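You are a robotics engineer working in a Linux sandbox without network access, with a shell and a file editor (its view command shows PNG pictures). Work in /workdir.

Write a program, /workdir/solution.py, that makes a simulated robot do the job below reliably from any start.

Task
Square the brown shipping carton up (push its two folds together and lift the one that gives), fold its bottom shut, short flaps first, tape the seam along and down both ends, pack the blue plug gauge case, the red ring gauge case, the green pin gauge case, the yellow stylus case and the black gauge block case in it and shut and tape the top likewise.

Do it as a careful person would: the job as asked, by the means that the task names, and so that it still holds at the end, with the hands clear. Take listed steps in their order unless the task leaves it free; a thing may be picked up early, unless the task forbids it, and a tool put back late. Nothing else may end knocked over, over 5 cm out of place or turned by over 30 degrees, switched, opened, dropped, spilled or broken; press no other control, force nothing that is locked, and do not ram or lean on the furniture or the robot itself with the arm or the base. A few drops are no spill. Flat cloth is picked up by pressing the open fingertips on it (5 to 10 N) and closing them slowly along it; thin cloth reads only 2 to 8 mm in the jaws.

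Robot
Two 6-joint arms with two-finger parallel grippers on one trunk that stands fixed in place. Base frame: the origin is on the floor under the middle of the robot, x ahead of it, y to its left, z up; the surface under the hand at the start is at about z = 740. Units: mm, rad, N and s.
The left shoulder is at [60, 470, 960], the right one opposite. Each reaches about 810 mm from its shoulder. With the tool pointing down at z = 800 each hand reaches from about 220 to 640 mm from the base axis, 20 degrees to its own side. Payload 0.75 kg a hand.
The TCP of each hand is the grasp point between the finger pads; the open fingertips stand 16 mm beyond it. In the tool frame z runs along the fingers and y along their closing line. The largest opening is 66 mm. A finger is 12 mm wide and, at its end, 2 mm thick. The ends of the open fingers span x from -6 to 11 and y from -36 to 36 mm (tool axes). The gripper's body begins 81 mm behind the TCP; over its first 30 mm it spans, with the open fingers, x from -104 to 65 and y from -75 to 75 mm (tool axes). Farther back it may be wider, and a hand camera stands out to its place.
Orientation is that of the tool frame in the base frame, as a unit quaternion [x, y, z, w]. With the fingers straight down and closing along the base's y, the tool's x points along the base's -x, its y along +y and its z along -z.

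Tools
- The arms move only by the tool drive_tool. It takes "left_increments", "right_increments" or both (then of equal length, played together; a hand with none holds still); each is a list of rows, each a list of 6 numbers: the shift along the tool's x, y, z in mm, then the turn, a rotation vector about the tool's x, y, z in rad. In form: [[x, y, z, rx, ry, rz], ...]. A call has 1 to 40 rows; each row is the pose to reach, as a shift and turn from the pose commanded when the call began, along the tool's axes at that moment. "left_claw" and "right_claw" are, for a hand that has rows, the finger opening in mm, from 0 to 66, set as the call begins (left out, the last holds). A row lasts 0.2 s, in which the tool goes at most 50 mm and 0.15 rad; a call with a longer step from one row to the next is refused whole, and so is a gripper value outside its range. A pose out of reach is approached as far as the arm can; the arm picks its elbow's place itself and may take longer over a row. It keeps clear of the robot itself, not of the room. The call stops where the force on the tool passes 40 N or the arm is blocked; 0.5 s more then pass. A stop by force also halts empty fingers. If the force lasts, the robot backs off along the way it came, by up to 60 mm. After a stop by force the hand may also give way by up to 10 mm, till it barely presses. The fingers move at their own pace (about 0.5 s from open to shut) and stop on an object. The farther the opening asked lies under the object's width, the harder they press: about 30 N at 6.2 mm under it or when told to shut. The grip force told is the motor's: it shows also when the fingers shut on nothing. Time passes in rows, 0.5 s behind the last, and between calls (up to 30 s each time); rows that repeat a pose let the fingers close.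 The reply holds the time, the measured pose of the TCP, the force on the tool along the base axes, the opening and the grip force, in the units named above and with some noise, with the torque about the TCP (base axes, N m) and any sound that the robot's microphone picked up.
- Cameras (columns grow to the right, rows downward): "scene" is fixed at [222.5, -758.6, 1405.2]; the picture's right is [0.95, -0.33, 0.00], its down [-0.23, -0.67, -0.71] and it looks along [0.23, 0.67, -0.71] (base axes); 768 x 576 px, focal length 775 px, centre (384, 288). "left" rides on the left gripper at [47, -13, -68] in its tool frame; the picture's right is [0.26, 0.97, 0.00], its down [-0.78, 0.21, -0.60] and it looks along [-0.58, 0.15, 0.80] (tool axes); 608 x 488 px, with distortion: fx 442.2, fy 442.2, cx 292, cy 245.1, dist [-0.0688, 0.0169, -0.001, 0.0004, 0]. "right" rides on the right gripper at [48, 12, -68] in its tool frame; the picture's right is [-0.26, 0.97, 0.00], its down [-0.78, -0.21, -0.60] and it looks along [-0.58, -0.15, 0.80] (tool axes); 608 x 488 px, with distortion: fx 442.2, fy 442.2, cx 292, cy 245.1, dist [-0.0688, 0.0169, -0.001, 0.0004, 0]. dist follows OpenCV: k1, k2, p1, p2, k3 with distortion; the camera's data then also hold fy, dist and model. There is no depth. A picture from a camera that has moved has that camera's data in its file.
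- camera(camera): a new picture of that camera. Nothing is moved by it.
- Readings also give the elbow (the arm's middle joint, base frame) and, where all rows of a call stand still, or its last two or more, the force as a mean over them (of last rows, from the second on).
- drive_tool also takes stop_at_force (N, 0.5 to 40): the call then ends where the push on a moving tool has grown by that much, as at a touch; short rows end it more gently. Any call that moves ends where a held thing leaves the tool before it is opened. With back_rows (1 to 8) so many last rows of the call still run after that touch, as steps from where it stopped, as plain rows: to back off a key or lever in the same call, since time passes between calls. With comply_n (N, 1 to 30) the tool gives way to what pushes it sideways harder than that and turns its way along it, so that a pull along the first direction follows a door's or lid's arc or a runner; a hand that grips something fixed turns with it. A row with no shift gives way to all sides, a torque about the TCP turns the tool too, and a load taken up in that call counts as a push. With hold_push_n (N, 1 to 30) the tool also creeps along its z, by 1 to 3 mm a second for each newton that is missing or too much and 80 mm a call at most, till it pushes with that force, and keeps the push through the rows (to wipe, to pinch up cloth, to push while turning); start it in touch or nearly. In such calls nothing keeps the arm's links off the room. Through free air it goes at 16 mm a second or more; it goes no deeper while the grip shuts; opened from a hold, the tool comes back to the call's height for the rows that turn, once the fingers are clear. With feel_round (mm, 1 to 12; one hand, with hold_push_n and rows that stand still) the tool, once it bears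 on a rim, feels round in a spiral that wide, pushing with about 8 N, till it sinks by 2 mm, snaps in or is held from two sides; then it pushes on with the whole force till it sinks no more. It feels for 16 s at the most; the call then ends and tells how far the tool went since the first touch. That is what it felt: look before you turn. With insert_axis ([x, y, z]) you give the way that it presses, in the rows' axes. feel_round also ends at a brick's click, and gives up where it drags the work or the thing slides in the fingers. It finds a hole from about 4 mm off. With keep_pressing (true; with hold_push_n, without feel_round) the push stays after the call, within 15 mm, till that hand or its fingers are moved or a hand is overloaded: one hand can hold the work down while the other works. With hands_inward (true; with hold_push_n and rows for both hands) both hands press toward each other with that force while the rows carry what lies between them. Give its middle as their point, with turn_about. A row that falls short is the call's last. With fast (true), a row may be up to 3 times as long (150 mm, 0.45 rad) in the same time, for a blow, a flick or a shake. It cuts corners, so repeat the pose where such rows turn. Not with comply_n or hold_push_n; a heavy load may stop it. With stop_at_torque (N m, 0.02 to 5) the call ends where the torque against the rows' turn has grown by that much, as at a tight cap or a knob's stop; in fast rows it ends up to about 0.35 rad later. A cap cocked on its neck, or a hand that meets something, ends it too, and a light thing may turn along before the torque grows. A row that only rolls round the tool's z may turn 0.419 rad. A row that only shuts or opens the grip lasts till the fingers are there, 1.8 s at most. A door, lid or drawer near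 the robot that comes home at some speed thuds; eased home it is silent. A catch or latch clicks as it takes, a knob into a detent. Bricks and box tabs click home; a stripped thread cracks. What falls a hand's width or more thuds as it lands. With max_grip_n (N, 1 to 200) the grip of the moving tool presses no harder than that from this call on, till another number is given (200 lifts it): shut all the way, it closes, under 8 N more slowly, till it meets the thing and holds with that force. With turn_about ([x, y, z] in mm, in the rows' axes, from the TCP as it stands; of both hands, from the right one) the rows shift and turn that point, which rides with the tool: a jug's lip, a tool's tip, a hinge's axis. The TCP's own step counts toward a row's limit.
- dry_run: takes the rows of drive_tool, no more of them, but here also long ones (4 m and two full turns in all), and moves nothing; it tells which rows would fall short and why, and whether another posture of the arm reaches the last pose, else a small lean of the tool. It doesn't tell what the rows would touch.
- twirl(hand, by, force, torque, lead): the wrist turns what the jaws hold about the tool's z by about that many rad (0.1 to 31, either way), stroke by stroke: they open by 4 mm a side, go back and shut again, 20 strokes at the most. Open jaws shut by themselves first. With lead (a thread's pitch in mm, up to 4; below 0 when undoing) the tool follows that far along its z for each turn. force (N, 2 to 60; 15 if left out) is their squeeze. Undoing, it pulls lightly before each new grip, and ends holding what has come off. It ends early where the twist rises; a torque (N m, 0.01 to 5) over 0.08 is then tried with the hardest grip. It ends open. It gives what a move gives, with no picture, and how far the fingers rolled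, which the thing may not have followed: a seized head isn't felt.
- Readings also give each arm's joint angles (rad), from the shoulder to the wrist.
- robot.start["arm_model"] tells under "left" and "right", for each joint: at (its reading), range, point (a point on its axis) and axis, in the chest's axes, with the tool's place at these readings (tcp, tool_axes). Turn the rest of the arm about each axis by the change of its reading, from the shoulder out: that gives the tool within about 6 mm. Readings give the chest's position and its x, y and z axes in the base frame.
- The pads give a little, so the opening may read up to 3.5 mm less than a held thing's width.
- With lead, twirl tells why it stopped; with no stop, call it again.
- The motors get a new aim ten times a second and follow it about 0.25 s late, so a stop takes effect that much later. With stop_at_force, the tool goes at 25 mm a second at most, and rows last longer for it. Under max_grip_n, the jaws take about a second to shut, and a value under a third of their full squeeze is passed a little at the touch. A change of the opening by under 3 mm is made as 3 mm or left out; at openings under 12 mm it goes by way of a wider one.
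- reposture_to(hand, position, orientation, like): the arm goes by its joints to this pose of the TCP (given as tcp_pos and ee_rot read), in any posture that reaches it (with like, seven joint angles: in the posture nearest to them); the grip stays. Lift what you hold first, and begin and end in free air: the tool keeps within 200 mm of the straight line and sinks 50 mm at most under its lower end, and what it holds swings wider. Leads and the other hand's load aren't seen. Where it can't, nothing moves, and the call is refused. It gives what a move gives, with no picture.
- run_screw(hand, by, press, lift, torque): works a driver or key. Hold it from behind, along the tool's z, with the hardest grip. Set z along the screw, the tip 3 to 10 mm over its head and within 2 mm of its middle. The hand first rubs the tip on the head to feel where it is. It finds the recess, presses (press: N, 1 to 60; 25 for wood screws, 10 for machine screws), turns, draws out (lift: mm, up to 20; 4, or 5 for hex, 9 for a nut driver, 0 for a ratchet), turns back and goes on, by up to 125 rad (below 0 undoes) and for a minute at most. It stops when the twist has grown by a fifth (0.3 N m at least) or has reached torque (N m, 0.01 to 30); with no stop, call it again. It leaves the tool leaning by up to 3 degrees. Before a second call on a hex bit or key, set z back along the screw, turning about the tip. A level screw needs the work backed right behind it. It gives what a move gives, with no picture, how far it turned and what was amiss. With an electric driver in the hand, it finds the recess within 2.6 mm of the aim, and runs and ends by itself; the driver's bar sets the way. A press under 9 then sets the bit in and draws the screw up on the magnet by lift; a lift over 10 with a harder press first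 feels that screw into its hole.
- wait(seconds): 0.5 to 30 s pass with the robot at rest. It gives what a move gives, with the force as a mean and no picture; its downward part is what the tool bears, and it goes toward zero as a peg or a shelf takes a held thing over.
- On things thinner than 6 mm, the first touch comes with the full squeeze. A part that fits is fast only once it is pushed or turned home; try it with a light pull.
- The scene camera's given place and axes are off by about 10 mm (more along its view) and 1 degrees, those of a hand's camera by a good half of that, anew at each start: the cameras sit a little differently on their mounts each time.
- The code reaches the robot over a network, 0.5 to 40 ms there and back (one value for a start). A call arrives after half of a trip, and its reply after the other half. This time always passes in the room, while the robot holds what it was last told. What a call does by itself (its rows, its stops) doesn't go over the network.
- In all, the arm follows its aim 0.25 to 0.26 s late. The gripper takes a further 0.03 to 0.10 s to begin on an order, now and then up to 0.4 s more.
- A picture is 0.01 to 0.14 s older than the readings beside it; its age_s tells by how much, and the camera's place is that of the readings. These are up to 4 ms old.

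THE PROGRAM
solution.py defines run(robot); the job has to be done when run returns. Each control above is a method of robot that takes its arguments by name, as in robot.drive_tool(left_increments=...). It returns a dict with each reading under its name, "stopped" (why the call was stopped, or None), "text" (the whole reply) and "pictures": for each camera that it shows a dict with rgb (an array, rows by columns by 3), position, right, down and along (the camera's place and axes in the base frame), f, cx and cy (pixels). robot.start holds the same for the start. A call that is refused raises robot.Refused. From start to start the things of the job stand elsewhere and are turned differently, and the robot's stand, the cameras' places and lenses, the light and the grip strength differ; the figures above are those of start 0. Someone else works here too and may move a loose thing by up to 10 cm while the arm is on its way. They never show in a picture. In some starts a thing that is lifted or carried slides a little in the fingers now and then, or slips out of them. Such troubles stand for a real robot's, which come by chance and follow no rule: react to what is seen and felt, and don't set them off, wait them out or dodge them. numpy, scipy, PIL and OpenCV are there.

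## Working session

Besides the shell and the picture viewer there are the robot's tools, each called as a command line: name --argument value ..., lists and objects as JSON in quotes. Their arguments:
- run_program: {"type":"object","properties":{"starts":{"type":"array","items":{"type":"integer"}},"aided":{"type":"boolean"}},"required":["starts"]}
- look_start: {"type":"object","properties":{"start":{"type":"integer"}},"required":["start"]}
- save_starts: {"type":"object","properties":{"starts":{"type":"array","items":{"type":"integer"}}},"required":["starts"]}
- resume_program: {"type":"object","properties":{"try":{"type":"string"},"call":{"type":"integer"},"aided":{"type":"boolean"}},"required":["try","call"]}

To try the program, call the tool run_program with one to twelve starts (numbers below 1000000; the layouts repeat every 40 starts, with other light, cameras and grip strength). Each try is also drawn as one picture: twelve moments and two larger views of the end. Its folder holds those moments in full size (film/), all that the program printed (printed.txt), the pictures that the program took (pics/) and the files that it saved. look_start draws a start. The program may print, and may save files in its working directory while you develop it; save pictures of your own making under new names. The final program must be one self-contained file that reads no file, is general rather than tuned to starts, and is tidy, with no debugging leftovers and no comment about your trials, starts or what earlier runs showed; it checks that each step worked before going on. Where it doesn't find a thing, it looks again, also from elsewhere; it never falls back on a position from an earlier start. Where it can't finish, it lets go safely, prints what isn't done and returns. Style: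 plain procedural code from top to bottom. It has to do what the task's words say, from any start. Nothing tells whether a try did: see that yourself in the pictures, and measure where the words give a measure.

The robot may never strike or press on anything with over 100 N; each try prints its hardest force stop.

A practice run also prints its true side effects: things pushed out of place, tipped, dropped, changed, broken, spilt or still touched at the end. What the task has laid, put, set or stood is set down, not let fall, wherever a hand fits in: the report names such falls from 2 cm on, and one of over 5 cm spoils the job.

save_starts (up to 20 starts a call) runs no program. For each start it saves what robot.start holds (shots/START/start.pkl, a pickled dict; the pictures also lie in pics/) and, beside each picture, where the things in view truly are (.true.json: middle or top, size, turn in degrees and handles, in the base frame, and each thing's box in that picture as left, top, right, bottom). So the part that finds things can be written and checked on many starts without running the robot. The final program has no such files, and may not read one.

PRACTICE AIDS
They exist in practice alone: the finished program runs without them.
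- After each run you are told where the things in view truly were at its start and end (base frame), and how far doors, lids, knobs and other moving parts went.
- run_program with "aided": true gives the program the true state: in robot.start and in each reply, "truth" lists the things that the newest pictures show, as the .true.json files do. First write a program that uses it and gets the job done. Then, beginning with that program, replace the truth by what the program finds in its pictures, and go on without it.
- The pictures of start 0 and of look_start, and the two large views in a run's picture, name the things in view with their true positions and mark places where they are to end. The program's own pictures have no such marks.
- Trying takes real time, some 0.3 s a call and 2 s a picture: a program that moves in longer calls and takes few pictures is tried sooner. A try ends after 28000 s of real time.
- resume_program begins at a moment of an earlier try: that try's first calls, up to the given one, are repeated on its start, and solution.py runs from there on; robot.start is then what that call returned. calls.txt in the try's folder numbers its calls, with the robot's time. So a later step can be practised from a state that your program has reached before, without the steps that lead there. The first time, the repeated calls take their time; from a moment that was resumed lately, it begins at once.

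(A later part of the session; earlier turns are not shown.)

```bash
cd /workdir; cat dev/ways.py
```

```text
from see import *


def sin(degrees):
    return np.sin(rad(degrees))


def cos(degrees):
    return np.cos(rad(degrees))


def at(place, R, push=(0, 0, 0), point=(2, 0, 16)):
    """The pose that puts a point of the hand, as a rule its tip, at a place."""
    return np.asarray(place, float) - R @ point, R, np.asarray(push, float)


def lean(toward, degrees, x):
    return frame(-Z * cos(degrees) - unit(toward) * sin(degrees), x)


def sides(x):
    """The directions away from the robot and to its left, as a thing is turned."""
    return rot(Z, x[2]).T[:2]


def sliding(place, to, R):
    """A hand that presses down on a place and draws it to another."""
    return [at(place + 60 * Z, R), at(place + 8 * Z, R), at(place, R, -7 * Z), at(to, R, 4 * unit(to - place) - 7 * Z), at(to + 3 * Z, R), at(to + 60 * Z, R)]


def squaring(x, back, angles, off=0, up=0):
    """The hands at the two folds of the carton as it opens to these angles; the left one leans back toward the robot by so many degrees."""
    w, u = sides(x)
    front = np.r_[x[:2], TABLE + 3.5 + up] + u * 80 * np.cos(x[3])
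    way = dict(left=[], right=[])
    for angle in angles:
        wall = Z * sin(angle) - u * cos(angle)
        squeeze, inward = (np.interp(angle, [12, 35, 50, 65, 76, 100, 120], f) * (off == 0) for f in (
            [20, 8, 4, 3, 3, 2, 2], [0, 0, 4, 10, 16, 16, 9]))
        down = 5 * Z * (up == 0)
        R = rot(u, -rad(back)) @ lean(u, np.interp(angle, [45, 75], [26, 31]), -w)
        way['left'].append(at(front + u * (119 + off) - 2.5 * Z, R, -np.interp(angle, [65, 76], [squeeze, 0]) * u - down))
        way['right'].append(at(front - u * (115 + off) + wall * 163, lean(u, np.interp(angle, [20, 80], [0, 27]), -u),
                               squeeze * u - inward * wall - down * (angle < 5) / 2, (-8, 0, 6)))
    return way


def tipping(x, to, angles, back=0):
    """The right hand at the upper long flap of the lying carton as it is stood up and carried to another place."""
    way = []
    for angle in angles:
        now = x[:3] + (to - x[:3]) * angle / 90
        w, u = sides(now)
        along = rot(u, rad(20 + angle * 7 / 9)) @ w
        hinge = np.r_[now[:2], TABLE + 130.5 * sin(angle) + 83.5 * cos(angle)] + rot(u, rad(angle)) @ (81.7 * Z - 50.5 * w)
        way.append((hinge - along * (35 + back), frame(along, -u)))
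    return dict(right=way)


def short_folding(x, height, angles, radius=48, off=0):
    """The inner fingers of both hands on the short flaps as these are bent in to these angles."""
    w, u = sides(x)
    way = dict(left=[], right=[])
    for hand, o, back in zip(HANDS, (u, -u), (15, 5)):
        for angle in angles:
            flap, out = Z * cos(angle) - o * sin(angle), o * cos(angle) + Z * sin(angle)
            R = frame(-Z - o * np.tan(rad(np.interp(angle, [0, 90, 160], [25, 20, 12]))) + w * np.tan(rad(back)), -w)
            way[hand].append(at(np.r_[x[:2], height + 47] + o * 116.7 + flap * radius + out * (3 + off) + w * 20, R,
                                point=(6, -34 * np.sign(R[:, 1] @ o), 16)))
    return way


def long_folding(x, height, angles, radius=60, off=0):
    """The shut fingers of both hands on the long flaps as these are bent to these angles."""
    w, u = sides(x)
    return {hand: [at(np.r_[x[:2], height + 50.5] + o * 81.7 + (Z * cos(a) - o * sin(a)) * radius + (o * cos(a) + Z * sin(a)) * (3 + off)
                      + u * 45, R) for a in angles]
            for hand, o, R in (('left', -w, lean(u - w, 45, u - w) @ rot(Z, rad(150))), ('right', w, lean(-u, 30, u)))}


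def holding(x, height, whole, ups):
    """The left hand holding the carton: at a corner for a whole strip, else astride the seam."""
    w, u = sides(x)
    top = np.r_[x[:2], height + 52.3]
    if whole:
        R = lean(u - w, 58, u - w)
        return dict(left=[at(top + 70 * u - 60 * w + up * Z, R @ rot(Z, rad(25)), -16 * Z * (up < 0.5)) for up in ups])
    return dict(left=[at(top + 75 * u + (up + 1.7) * Z, lean(u, 45, -u), -12 * Z * (up < 0.5), (8, 0, 16)) for up in ups])


def gun_pose(roller, ahead, slant, rock, push=(0, 0, 0)):
    """The pose that puts the gun's roller at a place, with its handle slanting ahead and rocked in the fingers by so many degrees."""
    swing, length, side = S['gun']
    along, forward, across = -Z * cos(slant) - ahead * sin(slant), ahead * cos(slant) - Z * sin(slant), np.cross(ahead, Z)
    R = rot(across, -rad(rock)) @ frame(along * cos(swing) - across * sin(swing), across)
    return at(roller - length * along - 33 * forward - side * across, R, push, PIVOT)


def taping(x, height, whole):
    """The right hand's ways for one strip of tape: to its start, along the seam, down the right end, and through the cut."""
    s = -sides(x)[1]
    top = np.r_[x[:2], height + 52.3]
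    if whole:
        start = [(-153, 45, 25, 7, 0, 0), (-150, -40, 14, 7, 0, 0)]
        seam = [(-140, -40, 14, -6.5, 0, 0), (-131.5, -40, 14, -6.5, 6, 0), (-131.5, -25, 15, -6.5, 6, -2), (-131.5, -5, 18, -6.5, 6, -2),
                (-130.5, 6, 20, -6.5, 3, -2), (-123.5, 13, 22, -6.5, 2, -1), (-113.5, 12, 25, -6.5, 2, 3), (-93, 12, 30, -6.5, 2, 6),
                (0, 12, 40, -6.5, 2, 6)]
    else:
        start = [(130, 70, 25, 0, 0, 0), (20, 50, 25, 0, 0, 0)]
        seam = [(20, 30, 25, -6.5, 0, 0), (20, 12, 25, -6.5, 0, 6), (35, 12, 30, -6.5, 2, 6)]
    seam += [(103, 12, 58, -6.5, 2, 6), (118, 12, 58, -6.5, 2, 4)]
    end = [(132, 13, 58, -6.5, 2, 0), (140, 0, 59, -6.5, 0, 0), (138, -18, 60, -6.5, 0, 0), (134, -18, 60, 8, 0, 0), (131.5, -18, 60, 8, -6, 0),
           (131.5, -50, 60, 8, -6, 1)]
    cut = [(131.5, -50, 45, 8, -4, 0), (131.5, -50, 33, 8, -4, 0)]
    away = [(180, -45, 30, 8, 0, 0), (215, 60, 25, 8, 0, 0)]
    return [dict(right=[gun_pose(top + along * s + up * Z, s, slant, rock, forward * s - down * Z)
                        for along, up, slant, rock, forward, down in part]) for part in (start, seam, end, cut, away)]


def rolling(x, to, second, angles, lift=0, squeeze=0, off=0):
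    """Both hands on the short walls of the carton as it is given a quarter turn, top toward the robot, and carried to another place."""
    deep, high, away, up = (91.7, 83.5, -8, 48) if second else (83.5, 91.7, 40, 55)
    way = dict(left=[], right=[])
    for angle in angles:
        now = x[:3] + (to - x[:3]) * angle / 90
        w, u = sides(now)
        grip = np.r_[now[:2], TABLE + lift + deep * sin(angle) + high * cos(angle)] + rot(u, -rad(angle)) @ (away * w + up * Z)
        for hand, o in zip(HANDS, (u, -u)):
            way[hand].append(at(grip + o * (119 + off), rot(u, rad(105 - angle)) @ lean(o, 79, o), -o * squeeze, (3, 0, 16)))
    return way


def gun_lifting(x, heights):
    """The right hand at the handle of the lying gun, and on the arc on which the gun comes to hang."""
    ahead, left = sides(x)
    grip = np.r_[x[:2], TABLE + 39] - 137 * ahead - 26 * left
    return dict(right=[(grip + ahead * np.interp(up, [0, 60, 120, 180], [0, 12, 42, 72]) + up * Z, lean(-ahead, 10, -ahead)) for up in heights])


def gun_laying(x):
    """The right hand setting the hanging gun down on its nose and laying it over."""
    swing, length, _ = S['gun']
    ahead, left = sides(x)
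    nose = np.r_[x[:2], TABLE] + 116 * ahead - 26 * left
    return dict(right=[at(nose - (length + 10) * (ahead * sin(a) - Z * cos(a)) + 29 * (ahead * cos(a) + Z * sin(a)) * min(a / 15, 1) + up * Z,
                          lean(-ahead, tilt, -ahead), point=PIVOT)
                       for a, tilt, up in ((0, swing, 70), (0, swing, 15), (15, swing + 15, 0), (32, swing + 30, 0), (34, 25, 0), (45, 20, 0),
                                           (60, 15, 0), (75, 12, 0), (90, 10, 0))])


def note_gun(x):
    S['gun place'] = np.array(x)
    centre, axes = level(x, TABLE + 28)
    S['things']['gun'] = [(centre, axes @ rot(Z, a), np.array([48, 27, 28])) for a in rad([0, 60, 120])] + [
        (centre + axes @ [-124, -26, 0], axes, np.array([64, 12, 20])), (centre + axes @ [30, -42, 0], axes, np.array([90, 32, 28]))]


def note_tray(x):
    centre, axes = level(x, TABLE + 8)
    S['things']['tray'] = [(centre + axes @ at, axes, np.array(half)) for at, half in (
        ([131, 0, 0], [4, 95, 8]), ([-131, 0, 0], [4, 95, 8]), ([0, 91, 0], [135, 4, 8]), ([0, -91, 0], [135, 4, 8]))]


def note_case(colour, x, floor):
    half = np.array(CASES[colour]) / 2
    S['cases'][colour] = x, floor
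    S['things'][colour] = [(*level(x, floor + half[2]), half)]


def note_carton(x):
    S['carton'], S['flaps'][S['rests on'] == 'bottom'] = np.array(x), np.array(x[4:])
    S['things']['carton'] = [(face.mean(axis=0), frame(np.cross(a, b), a), np.array([np.linalg.norm(a), np.linalg.norm(b), 5]) / 2)
                             for face in carton_shape(x) for a, b in [face[[1, 3]] - face[0]]]


def note_room(leaflet, clutter):
    S['things'].update(table=[(np.array([500, 0, TABLE - 100]), np.eye(3), np.array([900, 1500, 100]))],
                       stand=[(np.array([0, 0, 783]), np.eye(3), np.array([195, 700, 50]))],
                       clutter=[(np.array([500, clutter - 300, TABLE]), np.eye(3), np.array([400, 300, 55]))],
                       leaflet=[(np.array([leaflet + 104, -170, TABLE + 132]), rot(Y, rad(37)), np.array([4, 520, 166]))])


def outline(x, deep, long):
    """Points round the foot of a rectangle with these half sizes."""
    return rims(block(*level(x, TABLE + 8), np.array([deep, long, 0]))[-1:], 40)[0]


def flat_rooms(x, to, back):
    """Room for sliding the flat carton to another place and squaring it there."""
    skip = ('carton', 'table', 'stand')
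    yield min(to[0] - S['edge'] - 60, to[0] - 198 * abs(np.sin(to[2])) - S['edge'] - 25)
    yield from room(dict(left=squaring(to, back, [2, 76], 10)['left'] + squaring(to, back, [76])['left']), 0)
    yield from room(dict(right=squaring(to, back, [2, 20], 10)['right'] + squaring(to, back, [45, 70, 90, 110, 138])['right']))
    first = np.minimum(distances(outline(x, 131, 196), skip).min(axis=0), 5)
    for t in (1, 0.5, 0.25, 0.1):
        yield 12 + 4 * (distances(outline(x + t * (to - x), 131, 196), skip).min(axis=0) - first).min()
    lying = np.r_[to[:2] + 80 * np.cos(to[3]) * sides(to)[1][:2], to[2]]
    for back in (0, 80):
        yield from room(tipping(lying, lying, [0], back))


def closing_rooms(x, height):
    """Room for folding and taping the upper end of the carton at this place."""
    yield outline(x, 84, 119)[:, 0].min() - S['edge']
    skip = ('carton', 'table', 'gun')
    for part in taping(x, height, True):
        yield from room(part, 22, skip)
    yield from room(short_folding(x, height, [155, 100, 50, 0]))
    yield from room(long_folding(x, height, [95, 50, 0, -45]), 0)
    yield from room(holding(x, height, False, [0, 60]))
    yield from room(holding(x, height, True, [0, 30]), 0)
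    yield distances(outline(x, 84, 119), ('carton', 'table')).min() - 10
    second = height == HEIGHTS['bottom']
    yield from room(rolling(x, x, second, [90 * second], off=12), 40)
    centre, axes = level(x, height)
    hand = balls('right', ik('right', *gun_lifting(S['gun place'], [0])['right'][0]), 66)
    yield (np.linalg.norm(np.maximum(np.abs((hand[:, :3] - centre) @ axes)[:, :2] - [84, 119], 0), axis=1) - hand[:, 3])[:-4].min()


def lying_rooms(x):
    """Room for laying the carton on its side at this place and for taking it up again."""
    yield outline(x, 92, 119)[:, 0].min() - S['edge']
    yield distances(outline(x, 92, 119), ('carton', 'table')).min() - 10
    yield from room(rolling(x, x, False, [90], off=12), 40)
    yield from room(rolling(x, x, True, [0], off=12), 40)
```

```bash
cd /workdir; cat dev/see.py; cat dev/hx.py
```

```text
import cv2
from scipy.ndimage import map_coordinates
from scipy.optimize import least_squares
from scipy.sparse import coo_matrix
from scipy.sparse.csgraph import connected_components
from mo import *

TABLE = 740.
LEVELS = np.array([TABLE, TABLE + 12.8])
HEIGHTS = dict(side=TABLE + 83.5, flaps=TABLE + 131, bottom=TABLE + 52.3)
CASES = dict(blue=(90, 36, 28), red=(48, 48, 30), green=(52, 48, 32), yellow=(75, 36, 26), black=(50, 40, 28))
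PIVOT = np.array([0, 0, 11.5])
ANY = (-180, 180)
COLOURS = dict(brown=((38, 72), (0.19, 9), (0.15, 9)), red=((-25, 22), (0.25, 9), (0.15, 9)), yellow=((69, 105), (0.25, 9), (0.2, 9)),
               green=((120, 180), (0.15, 9), (0.12, 9)), blue=((-150, -105), (0.22, 9), (0.15, 9)), black=(ANY, (0, 0.15), (0.62, 9)),
               grey=(ANY, (0, 0.25), (0.2, 0.68)), white=(ANY, (0, 0.12), (0.7, 9)))


def snap(hand):
    picture = call('camera', camera=hand)['pictures'][hand]
    p, R = reading(hand)
    axes = Rotation.from_matrix(np.column_stack([picture['right'], picture['down'], picture['along']])).as_matrix()
    return aim(dict(hand=hand, rgb=picture['rgb'], q=joints(hand) - S[hand]['offset'], mount=(R.T @ (picture['position'] - p), R.T @ axes),
                    focal=np.array([picture['f'], picture['fy']]), centre=np.array([picture['cx'], picture['cy']]), dist=picture['dist']))


def learn_camera(hand, views):
    """Which pixels the fingers leave clear, and which colour the bare table has in this camera."""
    pictures = np.array([v['rgb'] for v in views if v['hand'] == hand])
    pixels = pictures[:, ::8, ::8].reshape(-1, 3).astype(np.float32)
    pixels = pixels[pixels.max(axis=1) < 250]
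    pixels = pixels[pixels[:, 2] > np.percentile(pixels[:, 2], 75)]
    S[hand].update(clear=cv2.erode(np.uint8(np.sort(pictures.max(axis=3), axis=0)[-2] > 90) * 255, np.ones((7, 7))),
                   white=np.median(pixels / pixels[:, 1:2], axis=0), lens=next(v['mount'] for v in views if v['hand'] == hand))


def aim(view):
    arm = S[view['hand']]
    p, R = fk(view['hand'], view['q'] + arm['offset'])
    view['eye'], view['axes'] = p + R @ (view['mount'][0] + arm['mount'][0]), R @ view['mount'][1] @ arm['mount'][1]
    return view


def project(view, points):
    c = (np.asarray(points) - view['eye']) @ view['axes']
    n = c[..., :2] / np.maximum(c[..., 2:], 1)
    r = np.minimum((n * n).sum(axis=-1, keepdims=True), 2)
    k1, k2, p1, p2, _ = view['dist']
    return (n * (1 + r * (k1 + r * k2) + 2 * (n @ [p2, p1])[..., None]) + r * [p2, p1]) * view['focal'] + view['centre']


def sample(view, image, points):
    pixels = project(view, points).astype(np.float32)
    return cv2.remap(image, pixels[..., 0], pixels[..., 1], cv2.INTER_LINEAR)


def grid(low, high, step, z):
    x, y = np.meshgrid(np.arange(low[0], high[0], step), np.arange(low[1], high[1], step), indexing='ij')
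    return np.dstack([x, y, np.full_like(x, z)])


def features(view):
    """Distinct spots of a picture as seen from above: their places on the table, rays in the camera's axes, and looks."""
    middle = view['eye'] + view['axes'][:, 2] * (TABLE - view['eye'][2]) / view['axes'][2, 2]
    points = grid(middle - 350, middle + 350, 0.7, TABLE + 5)
    grey = cv2.GaussianBlur(cv2.cvtColor(view['rgb'], cv2.COLOR_RGB2GRAY), (0, 0), 0.6)
    inside = cv2.erode(sample(view, S[view['hand']]['clear'], points), np.ones((9, 9)))
    spots, looks = cv2.SIFT_create(1500, contrastThreshold=0.012).detectAndCompute(sample(view, grey, points), inside)
    places = points[0, 0] + np.array([[s.pt[1], s.pt[0], 0] for s in spots]) * 0.7
    rays = (places - view['eye']) @ view['axes']
    return places, rays / np.linalg.norm(rays, axis=1, keepdims=True), looks


def matches(views):
    """For all spots their view and ray; the pairs of spots that look alike; and which pairs lie in one plane."""
    found = [features(v) for v in views]
    first = np.cumsum([0] + [len(f[0]) for f in found])
    pairs, flat = [], []
    for i, (places, _, looks) in enumerate(found):
        for j in range(i):
            alike = np.array([(a.queryIdx, a.trainIdx) for a, b in cv2.BFMatcher().knnMatch(looks, found[j][2], k=2)
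                              if a.distance < 0.78 * b.distance and np.linalg.norm(places[a.queryIdx] - found[j][0][a.trainIdx]) < 160])
            if len(alike) >= 12:
                good = cv2.findHomography(places[alike[:, 0], :2], found[j][0][alike[:, 1], :2], cv2.RANSAC, 4.0)[1].ravel() > 0
                pairs += list(alike + first[[i, j]])
                flat += list(good & (good.sum() >= 10))
    return np.repeat(np.arange(len(views)), np.diff(first)), np.vstack([f[1] for f in found]), np.array(pairs), np.array(flat)


def triangulate(views, seen, rays, spot):
    """The points that the rays meet in, and by how many pixels each ray misses its point."""
    eyes = np.array([v['eye'] for v in views])[seen]
    rays = np.einsum('nij,nj->ni', np.array([v['axes'] for v in views])[seen], rays)
    across = np.eye(3) - rays[:, :, None] * rays[:, None]
    gather = coo_matrix((np.ones(len(spot)), (spot, np.arange(len(spot))))).tocsr()
    points = np.linalg.solve((gather @ across.reshape(-1, 9)).reshape(-1, 3, 3) + 1e-9 * np.eye(3),
                             (gather @ np.einsum('nij,nj->ni', across, eyes))[..., None])[..., 0]
    d = points[spot] - eyes
    return points, np.cross(rays, d) / np.linalg.norm(d, axis=1, keepdims=True) * views[0]['focal'][0]


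def calibrate(views):
    """Finds the errors of both arms that make all views agree."""
    spread = np.array([0.04] * 6 + [6.] * 3 + [0.01] * 3 + [3.] * 3 + [0.006] * 2)
    seen, rays, pairs, good = matches(views)
    x = np.zeros(34)

    def meet(x, sightings):
        for hand, errors in zip(HANDS, x.reshape(2, 17) * spread):
            trust(hand, errors)
        return triangulate([aim(v) for v in views], *sightings)

    def misses(x):
        points, miss = meet(x, sightings)
        return np.r_[(miss * weight[spot, None]).ravel(), (points[:, 2] - level) * pull, x * 0.7]

    for scales in ((30, 10, 4, 2), (2, 1.2, 1, 1)):
        spot = connected_components(coo_matrix((np.ones(good.sum()), pairs[good].T), shape=(len(seen),) * 2))[1]
        keep = np.bincount(spot)[spot] >= 3
        spot = np.unique(spot[keep], return_inverse=True)[1]
        sightings = seen[keep], rays[keep], spot
        for scale in scales:
            points, miss = meet(x, sightings)
            worst = np.zeros(len(points))
            np.maximum.at(worst, spot, np.linalg.norm(miss, axis=1))
            weight = 1 / np.sqrt(1 + (worst / scale) ** 4)
            off = points[:, 2, None] - LEVELS
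            off -= max(np.arange(-7, 7, 0.25), key=lambda dz: weight @ np.exp(-((off - dz) / 1.5) ** 2).sum(axis=1))
            level = LEVELS[np.abs(off).argmin(axis=1)]
            pull = 0.25 * weight * (np.abs(off).min(axis=1) < 1.8) * (scale < 2)
            x = least_squares(misses, x, max_nfev=3).x
        miss = meet(x, (seen[pairs].ravel(), rays[pairs].reshape(-1, 3), np.repeat(np.arange(len(pairs)), 2)))[1]
        good = np.linalg.norm(miss[::2], axis=1) < 0.9
    if np.mean(worst < 2) < 0.6:
        raise Trouble('the pictures do not agree with each other')
    meet(x, sightings)


def tints(view):
    """Hue in degrees, colourfulness and lightness of each pixel, with the bare table as white."""
    if 'tints' not in view:
        rgb = cv2.GaussianBlur(view['rgb'].astype(np.float32), (0, 0), 0.9) / S[view['hand']]['white']
        a, b = np.log((rgb[..., 0] + 8) / (rgb[..., 1] + 8)), np.log((rgb[..., 1] + 8) / (rgb[..., 2] + 8))
        light = rgb.max(axis=2)
        view['tints'] = np.degrees(np.arctan2(b, a)), np.hypot(a, b), light / max(np.percentile(light, 97), 190)
    return view['tints']


def patch(view, colour):
    """Where a picture shows this colour, and where it can be told at all."""
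    hue, strength, light = tints(view)
    hues, strengths, lights = COLOURS[colour]
    mask = np.uint8((hue >= hues[0]) & (hue <= hues[1]) & (strength >= strengths[0]) & (strength <= strengths[1]) & (light >= lights[0]) & (light <= lights[1]))
    known = S[view['hand']]['clear'] // 255 if colour in ('black', 'grey', 'white') else np.uint8((light > 0.36) | (mask > 0))
    mask = cv2.morphologyEx(cv2.morphologyEx(mask & known, cv2.MORPH_OPEN, np.ones((2, 2))), cv2.MORPH_CLOSE, np.ones((5, 5)))
    if colour == 'black':
        mask = dark_labels(mask, np.uint8((strength < 0.15) & (light < 0.58)))
    elif colour not in ('brown', 'white'):
        cv2.drawContours(mask, cv2.findContours(mask, cv2.RETR_EXTERNAL, cv2.CHAIN_APPROX_SIMPLE)[0], -1, 1, -1)
    return mask, cv2.erode(cv2.morphologyEx(known | mask, cv2.MORPH_OPEN, np.ones((5, 5))), np.ones((7, 7)), borderValue=0)


def dark_labels(white, dark):
    """The white labels that have a dark, colourless rim: the black case is known by its label."""
    labels = np.zeros_like(white)
    for outline in cv2.findContours(white, cv2.RETR_LIST, cv2.CHAIN_APPROX_SIMPLE)[0]:
        if 100 < cv2.contourArea(outline) < 15000:
            label = cv2.fillConvexPoly(np.zeros_like(white), cv2.convexHull(outline), 1)
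            if white[label > 0].mean() > 0.5 and dark[cv2.dilate(label, np.ones((7, 7))) > cv2.dilate(label, np.ones((3, 3)))].mean() > 0.85:
                labels |= label
    return labels


def overview(views, colour, points):
    """For points in the room, the share of the views in which they have this colour."""
    votes = sum(sample(v, np.float32(np.dstack([m * k, k])), points) for v in views for m, k in [patch(v, colour)])
    return votes[..., 0] / np.maximum(votes[..., 1], 0.9)


def block(centre, axes, half):
    corners = np.array([[-1, -1], [1, -1], [1, 1], [-1, 1], ])
    return [centre + (np.insert(corners, k, s, axis=1) * half) @ axes.T for k in range(3) for s in (-1, 1)]


def rims(faces, n=12):
    """Points all round the rim of each face."""
    return np.array([f if len(f) > 4 else (f[:, None] + (np.roll(f, -1, axis=0) - f)[:, None] * np.arange(n)[:, None] / n).reshape(-1, 3) for f in faces])


def search(share, points, shape, yaws):
    """The place and turn at which a shape, seen from above, covers a colour best and has none of it round about."""
    step = points[1, 0, 0] - points[0, 0, 0]
    best = []
    for yaw in yaws:
        outline = rims(shape([0, 0, yaw]))[..., 1::-1] / step
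        n = int(np.abs(outline).max()) + 8
        inside = np.zeros((2 * n + 1, 2 * n + 1), np.float32)
        for face in outline:
            cv2.fillPoly(inside, [np.int32(np.round(face + n))], 1)
        around = cv2.dilate(inside, np.ones((13, 13))) - cv2.dilate(inside, np.ones((3, 3)))
        score = cv2.filter2D(np.float32(share), -1, inside / inside.sum() - around / around.sum(), borderType=cv2.BORDER_CONSTANT)
        best.append((score.max(), *points.reshape(-1, 3)[score.argmax(), :2], yaw))
    return np.array(max(best)[1:]), max(best)[0]


def fit(views, colour, shape, guess, spread):
    """Moves a shape till its outline lies on the outline of a colour. Returns its figures and the share of the outline that agrees."""
    maps = []
    for view in views:
        mask, known = patch(view, colour)
        far = cv2.distanceTransform(1 - (cv2.morphologyEx(mask, cv2.MORPH_GRADIENT, cv2.getStructuringElement(cv2.MORPH_CROSS, (3, 3))) & known), cv2.DIST_L2, 5)
        maps.append((view, np.minimum(far + 0.5, 200) * (1 - 2. * mask), known))

    def misses(x):
        points = rims(shape(guess + x * spread))
        return np.r_[np.concatenate([map_coordinates(far, project(v, points[on]).T[::-1], order=1, mode='nearest') for (v, far, _), on in zip(maps, chosen)]), x]

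    x = np.zeros(len(guess))
    for scale in (25, 10, 4, 1.5, 1.5):
        points, chosen = rims(shape(guess + x * spread)), []
        for view, _, known in maps:
            pixels = np.int32(np.round(project(view, points)))
            drawn = np.zeros_like(known)
            for face in pixels:
                cv2.fillPoly(drawn, [face], 1)
            rim = known & (1 - cv2.erode(drawn, np.ones((3, 3))))
            chosen.append(rim[np.clip(pixels[..., 1], 0, len(rim) - 1), np.clip(pixels[..., 0], 0, rim.shape[1] - 1)] > 0)
        if sum(on.sum() for on in chosen) < 12:
            return guess, 0.
        x = least_squares(misses, x, loss='cauchy', f_scale=scale, bounds=(-3, 3), max_nfev=8).x
    return guess + x * spread, np.mean(np.abs(misses(x)[:-len(x)]) < 3)


def level(x, z):
    return np.array([x[0], x[1], z]), rot(Z, x[2])


def carton_faces(middle, axes, shear, upper, lower):
    """Walls and flaps of the carton. The flaps' angles run near, left, far, right."""
    w, u, v = axes.T
    wall = w * np.sin(shear) - u * np.cos(shear)
    corners = [middle + 80 * a * wall + 115 * b * u for a, b in ((-1, -1), (-1, 1), (1, 1), (1, -1))]
    faces = []
    for i, (t, high) in enumerate(zip((u, wall, -u, -wall), (50.5, 47, 50.5, 47))):
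        a, b, out = corners[i], corners[(i + 1) % 4], np.cross(v, t)
        faces.append(np.array([a - 3 * t - high * v, b + 3 * t - high * v, b + 3 * t + high * v, a - 3 * t + high * v]) + 3.5 * out)
        for up, angle in ((v, upper[i]), (-v, lower)):
            flap = 80 * (up * np.cos(angle) - out * np.sin(angle))
            faces.append(np.array([a + t, b - t, b - t + flap, a + t + flap]) + high * up + 1.75 * (out * (1 + np.cos(angle)) + up * np.sin(angle)))
    return faces


def carton_shape(x):
    """x: place, turn, the angle between the walls, and the angles of the four flaps that are being worked on."""
    middle, axes = level(x, HEIGHTS[S['rests on']])
    if S['rests on'] == 'side':
        middle, axes = middle - 80 * (1 - np.sin(x[3])) * Z, axes @ rot(Y, -np.pi / 2)
    return carton_faces(middle, axes, x[3], x[4:], np.pi / 2 * (S['rests on'] == 'bottom'))


def flat_shape(x):
    return carton_shape(np.r_[x, rad(2), np.zeros(4)])


def tray_shape(x):
    return block(*level(x, TABLE + 8), np.array([135, 95, 8]))


def case_shape(colour, floor=TABLE + 4):
    half = np.array(CASES[colour]) / 2
    if colour == 'black':
        return lambda x: block(*level(x, floor + 2 * half[2]), np.array([21, 10.5, 0]))[-1:]
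    return lambda x: block(*level(x, floor + half[2]), half)


def gun_faces(origin, axes):
    """The red parts of the tape gun, about the middle of its roll at the height of the handle's middle."""
    a = np.arange(48) * np.pi / 24
    return block(origin + axes @ [-124, -26, 0], axes, np.array([64, 11, 15])) + [origin + np.c_[37 * np.cos(a), 37 * np.sin(a), 27 + 0 * a] @ axes.T]


def gun_shape(x):
    return gun_faces(*level(x, TABLE + 29))


def held_axes(swing, rock):
    """The gun's axes in the tool's frame, when it has swung about the closing line and rocked between the fingers."""
    return rot(Y, rad(swing)) @ rot(X, rad(rock)) @ np.column_stack([Z, Y, -X])


def held_shape(x):
    """x: swing, the roller's distance along the gun and to its side, and rock."""
    axes = held_axes(x[0], x[3])
    return gun_faces(PIVOT + axes @ [x[1] - 106, 26, x[2]], axes)


def find(views, colour, shape, z, low, high, yaws=range(-90, 90, 6)):
    """Place and turn of a thing that lies between two corners, or None."""
    points = grid((max(low[0], S['edge'] - 140 * (colour == 'brown')), low[1]), high, 2.5, z)
    guess, score = search(overview(views, colour, points), points, shape, rad(yaws))
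    x, agrees = fit(views, colour, shape, guess, np.array([15, 15, 0.2]))
    S['dbg'] = score, agrees
    return x if score > 0.25 and agrees > 0.55 else None
"""development harness: logs, truth comparison, checkpoints"""
import sys,pickle,time,traceback,inspect
sys.path.insert(0,'/workdir/dev')
import mo,see,ways,job
from job import *
from lib import carton_truth
np.set_printoptions(precision=1,suppress=True,linewidth=250)
T={}; N=[0]; OUT=[None]; VIEWS=[]
def log(*a): print(*a,file=OUT[0],flush=True)
def ints(v): return '['+' '.join('%d'%round(float(a)) for a in v)+']'
def take(o):
    for t in o.get('truth',[]): T[t['name'].replace('brown shipping ','')]=dict(t,n=N[0])
def true_carton():
    C,R,th=carton_truth(S['now']['truth']); return C+80*(R[:,0]*np.cos(th)+R[:,2]*np.sin(th)),R,th
def angles():
    out=[]
    for k,t in sorted(T.items()):
        if t['n']==N[0] and 'now' in t and abs(t['now'])>3 and 'back wall' not in k and not('right wall' in k and T.get('carton left wall',{}).get('n')==N[0]): out.append(''.join(w[0] for w in k.split()[1:]).upper()+f"={t['now']:.0f}")
    try:
        M,R,th=true_carton(); u=-R[:,0]; out.append(f"M{ints(M)} y{np.degrees(np.arctan2(-u[0],u[1])):.0f} t{np.degrees(np.arcsin(u[2])):.0f},{np.degrees(np.arctan2(-R[2,1],R[2,2])):.0f}")
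    except Exception: pass
    return ' '.join(out)
def truly(name):
    t=[t for k,t in T.items() if k.startswith(name) and ('case' in k or 'gun' in k)]
    return f"{ints(t[0]['centre'])} y{t[0].get('yaw',0):.0f}"+('' if t[0]['n']==N[0] else ' old') if t else '?'
def where():
    return '<'.join([f.function for f in inspect.stack(0) if f.filename.endswith('job.py') and f.function not in('attempt','run','<lambda>','<listcomp>')][:2])
def state(hs):
    s=''
    for h in hs:
        (p,R),(g,G)=pose(h),goal(h); t=S[h]['tip']
        s+=f" {h[0]}{ints(p+R@t)} e{ints(p+R@t-g-G@t)} F{ints(S['now'][h+'_ft_force'])} w{width(h):.0f}"
    return s
class Proxy:
    def __init__(s,r): s.r=r; s.start=r.start; s.Refused=r.Refused
    def __getattr__(s,name):
        def f(**k):
            o=getattr(s.r,name)(**k); N[0]+=1; take(o); S['now'].update(o)
            fs=[f.function for f in inspect.stack(0)]
            if name=='drive_tool' and ('travel' not in fs or o['stopped']) or name=='wait':
                log(f"#{N[0]} {where()}"+state([h for h in HANDS if h+'_increments' in k or name=='wait']),str(o['stopped'] or '')[:70],str(o.get('heard','')),'|',angles(),EXTRA[0]())
            for key in o:
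                if 'out of reach' in key: log('  >>',N[0],key,o[key])
            return o
        return f
EXTRA=[lambda:'']
def plain(): return {k:v for k,v in S.items() if k not in('robot','now')}
_snap=see.snap
def snap(hand):
    v=_snap(hand); VIEWS.append(dict(v,n=N[0],where=where(),truth=S['now'].get('truth'),width=width(hand))); return v
job.snap=snap
_attempt=job.attempt
def attempt(step,*a):
    pickle.dump(plain(),open(f'at_{N[0]}_{INDEX[0]}.pkl','wb')); log(f'=== step {INDEX[0]} {step.__name__} call {N[0]} t={S["now"]["time_s"]:.0f} real {time.time()-T0:.0f}')
    def inner(*a):
        try: return step(*a)
        except Exception as e:
            log('  !!',where(),repr(e)[:200],[f'{f.name}:{f.lineno}' for f in traceback.extract_tb(e.__traceback__)[1:]]); raise
    inner.__name__=step.__name__; inner.__doc__=step.__doc__
    try: return _attempt(inner,*a)
    finally: INDEX[0]+=1
job.attempt=attempt; INDEX=[0]; T0=time.time()
def dbg(*a): log('   .',N[0],*[ints(v) if isinstance(v,np.ndarray) else round(v,2) if isinstance(v,float) else v for v in a])
def dbg_carton(x,q): log(f"   . {N[0]} locate {S['rests on']} {ints(x[:2])} {ints(np.degrees(x[2:]))} q{q:.2f} | {angles()}")
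def true_gun():
    t=T.get('red tape gun')
    if not t or t['n']!=N[0]: return 'gun unseen'
    p,R=pose('right'); c,h=np.array(t['centre']),np.array(t['handles'][0])
    d=c-h; y=R[:,1]-(R[:,1]@d)*d/(d@d); d=unit(d); y=unit(y); ang=np.arctan2(17,89)
    a=d*np.cos(ang)-y*np.sin(ang); gy=d*np.sin(ang)+y*np.cos(ang)
    r=c+141*a-52*gy; al=R.T@a
    out=f"roller{ints(r)} sw{np.degrees(np.arctan2(al[0],al[2])):.0f} rock{np.degrees(np.arcsin(-al[1])):.0f}"
    try:
        M,C,_=true_carton(); u=-C[:,0]; out+=f" rel{ints([-(r-M)@u,(r-M)@np.cross(u,Z),r[2]-M[2]-52.3])}"
    except Exception: pass
    return out
EXTRA[0]=lambda: true_gun() if S['right']['load'] else ''
job.true_gun=true_gun; job.dbg=dbg; job.dbg_carton=dbg_carton; job.truly=truly; job.ints=ints
def go(robot,last=99,resume=None,then=None):
    import glob
    OUT[0]=open('trace.txt','w'); robot=Proxy(robot); begin(robot); take(robot.start)
    try:
        if resume:
            f=glob.glob(f'/workdir/runs/{resume[0]}/at_{resume[1]}_*.pkl')[0]; S.update(pickle.load(open(f,'rb')))
            N[0]=resume[1]; INDEX[0]=int(f[:-4].split('_')[-1]); take(robot.start)
        else:
            for h in HANDS: restart(h)
        for step in job.STEPS[INDEX[0]:last+1]: attempt(*step)
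        pickle.dump(plain(),open(f'at_{N[0]}_{INDEX[0]}.pkl','wb')); log(f'=== end call {N[0]} t={S["now"]["time_s"]:.0f} real {time.time()-T0:.0f}')
        if then: then()
    except Exception as e:
        log('FAILED')
    finally:
        pickle.dump((plain(),[{k:v for k,v in v.items() if k!='tints'} for v in VIEWS]),open('views.pkl','wb'))
```

```bash
cd /workdir; cat tmp/vw.py tmp/world.py tmp/p2.py; ls runs | tail -12
```

```text
import sys,pickle,glob; sys.path.insert(0,'/workdir/dev')
from job import *
np.set_printoptions(precision=2,suppress=True,linewidth=200)
def load(run):
    s,V=pickle.load(open(glob.glob(f'/workdir/runs/{run}/views.pkl')[0],'rb')); S.clear(); S.update(s); S['now']=dict(left_gripper_width=66,right_gripper_width=66); return V
def overlay(v,colour,faces,scale=1):
    im=v['rgb'].copy(); m,k=patch(v,colour); im[k==0]=im[k==0]//2+np.uint8([0,0,70])
    im[cv2.morphologyEx(m,cv2.MORPH_GRADIENT,np.ones((2,2)))>0]=(0,255,0)
    for f in np.int32(np.round(project(v,rims(faces)))): cv2.polylines(im,[f],True,(255,0,255),1)
    return im[...,::-1]
def sheet(ims,cols,name='a.png'):
    ims=list(ims)
    while len(ims)%cols: ims.append(np.zeros_like(ims[0]))
    cv2.imwrite(name,np.vstack([np.hstack(ims[i:i+cols]) for i in range(0,len(ims),cols)]))
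import sys,pickle; sys.path.insert(0,'/workdir/dev')
from ways import *
from lib import carton_truth
np.set_printoptions(precision=2,suppress=True,linewidth=200)
K=pickle.load(open('/workdir/tmp/layouts.pkl','rb'))
class Rb: start={}
def world(s,seed=0):
    begin(Rb); S['gun']=(26,253,0); T=K[s]; rng=np.random.default_rng(s+100*seed)
    S['now'].update(left_gripper_width=66,right_gripper_width=66)
    C,R,th=carton_truth(list(T.values())); u=-R[:,0]; w=R[:,1]
    x=np.r_[(C-80*u)[:2],np.arctan2(w[1],w[0]),rad(2),np.zeros(4)]
    S['edge']=C[0]-200; note_room(C[0]+165,C[1]-500); S["flaps"]=[[0]*4]*2; S['rests on']='side'; S['cases']={}
    for c in CASES:
        t=[t for k,t in T.items() if k.startswith(c) and 'case' in k][0]
        S['cases'][c]=np.r_[t['centre'][:2],rad(t['yaw']+(90 if c!='black' else 0))],744.; note_case(c,*S['cases'][c])
    if 'grey outgoing tray' in T: t=T['grey outgoing tray']; tr=np.r_[t['centre'][:2],rad(t['yaw']+90)]
    else:
        b=S['cases']['black'][0]; A=rot(Z,b[2]+np.pi/2); tr=np.r_[b[:2]+A[:2,1]*40,b[2]+np.pi/2]
    S['tray']=tr; note_tray(tr)
    if 'red tape gun' in T:
        t=T['red tape gun']; g=np.r_[(t['centre']+rot(Z,rad(t['yaw']))@[35,9,0])[:2],rad(t['yaw'])]; note_gun(g)
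    else:
        while 1:
            a=rad(rng.uniform(-15,15)); g=np.r_[(C+[25,-355,0]+np.r_[rng.uniform(-40,40),rng.uniform(-25,25),0]+rot(Z,a)@[35,9,0])[:2],a]; note_gun(g)
            if distances(outline(x,131,197),[k for k in S['things'] if k!='gun']).min()>4: break
    S['gun place']=g
    return x
from world import *
import time
def why(ways,op=66):
    names=[n for n,b in S['things'].items() if n not in('carton','table') for _ in b]; best=(99,)
    for h,l in ways.items():
        for i,p in enumerate(l):
            q=ik(h,*p[:2]); M=np.r_[q-LIMITS[:,0],LIMITS[:,1]-q]; best=min(best,(round(100*M.min()),h[0],i,'-+'[M.argmin()//6]+str(M.argmin()%6+1)))
            B=balls(h,q,op); D=distances(B[:,:3],('carton','table'))-B[:,3:]; a,b=np.unravel_index(D.argmin(),D.shape); best=min(best,(round(D.min()),h[0],i,names[b]+str(a)))
    return best
if __name__=='__main__':
 for s in map(int,sys.argv[1:]):
    x=world(s); t0=time.time(); out=f'{s} M{x[:2].round()} {np.degrees(x[2]):.0f} '
    for yaws in ([x[2]],rad([-8,0,8])):
        opts=[(np.hypot(dx,dy)/40+2*bool(dx or dy)+shift/60+abs(t-22)/4,(np.r_[x[0]+dx,x[1]+dy,a,x[3:]],shift,t)) for dx in range(-150,61,15) for dy in range(-60,61,10) for shift in (0,60,120) for t in (18,26) for a in yaws]
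        o=choose(opts,lambda o:flat_rooms(x,*o),10)
        out+=(f'd{(o[0]-x)[:2]} y{np.degrees(o[0][2]):.0f} sh{o[1]} t{o[2]} room {min(flat_rooms(x,*o)):.0f} {why(squaring(*o,[2,45,70,90,138],off=10))} | ' if o else 'NONE | ')
        if o and min(flat_rooms(x,*o))>5: break
    print(out,'t%.0f'%(time.time()-t0),flush=True)
058_start69
058_start83
058_start91
059_start13
059_start38
059_start7
060_start7
061_start7
062_start13
062_start2
062_start27
062_start38
```

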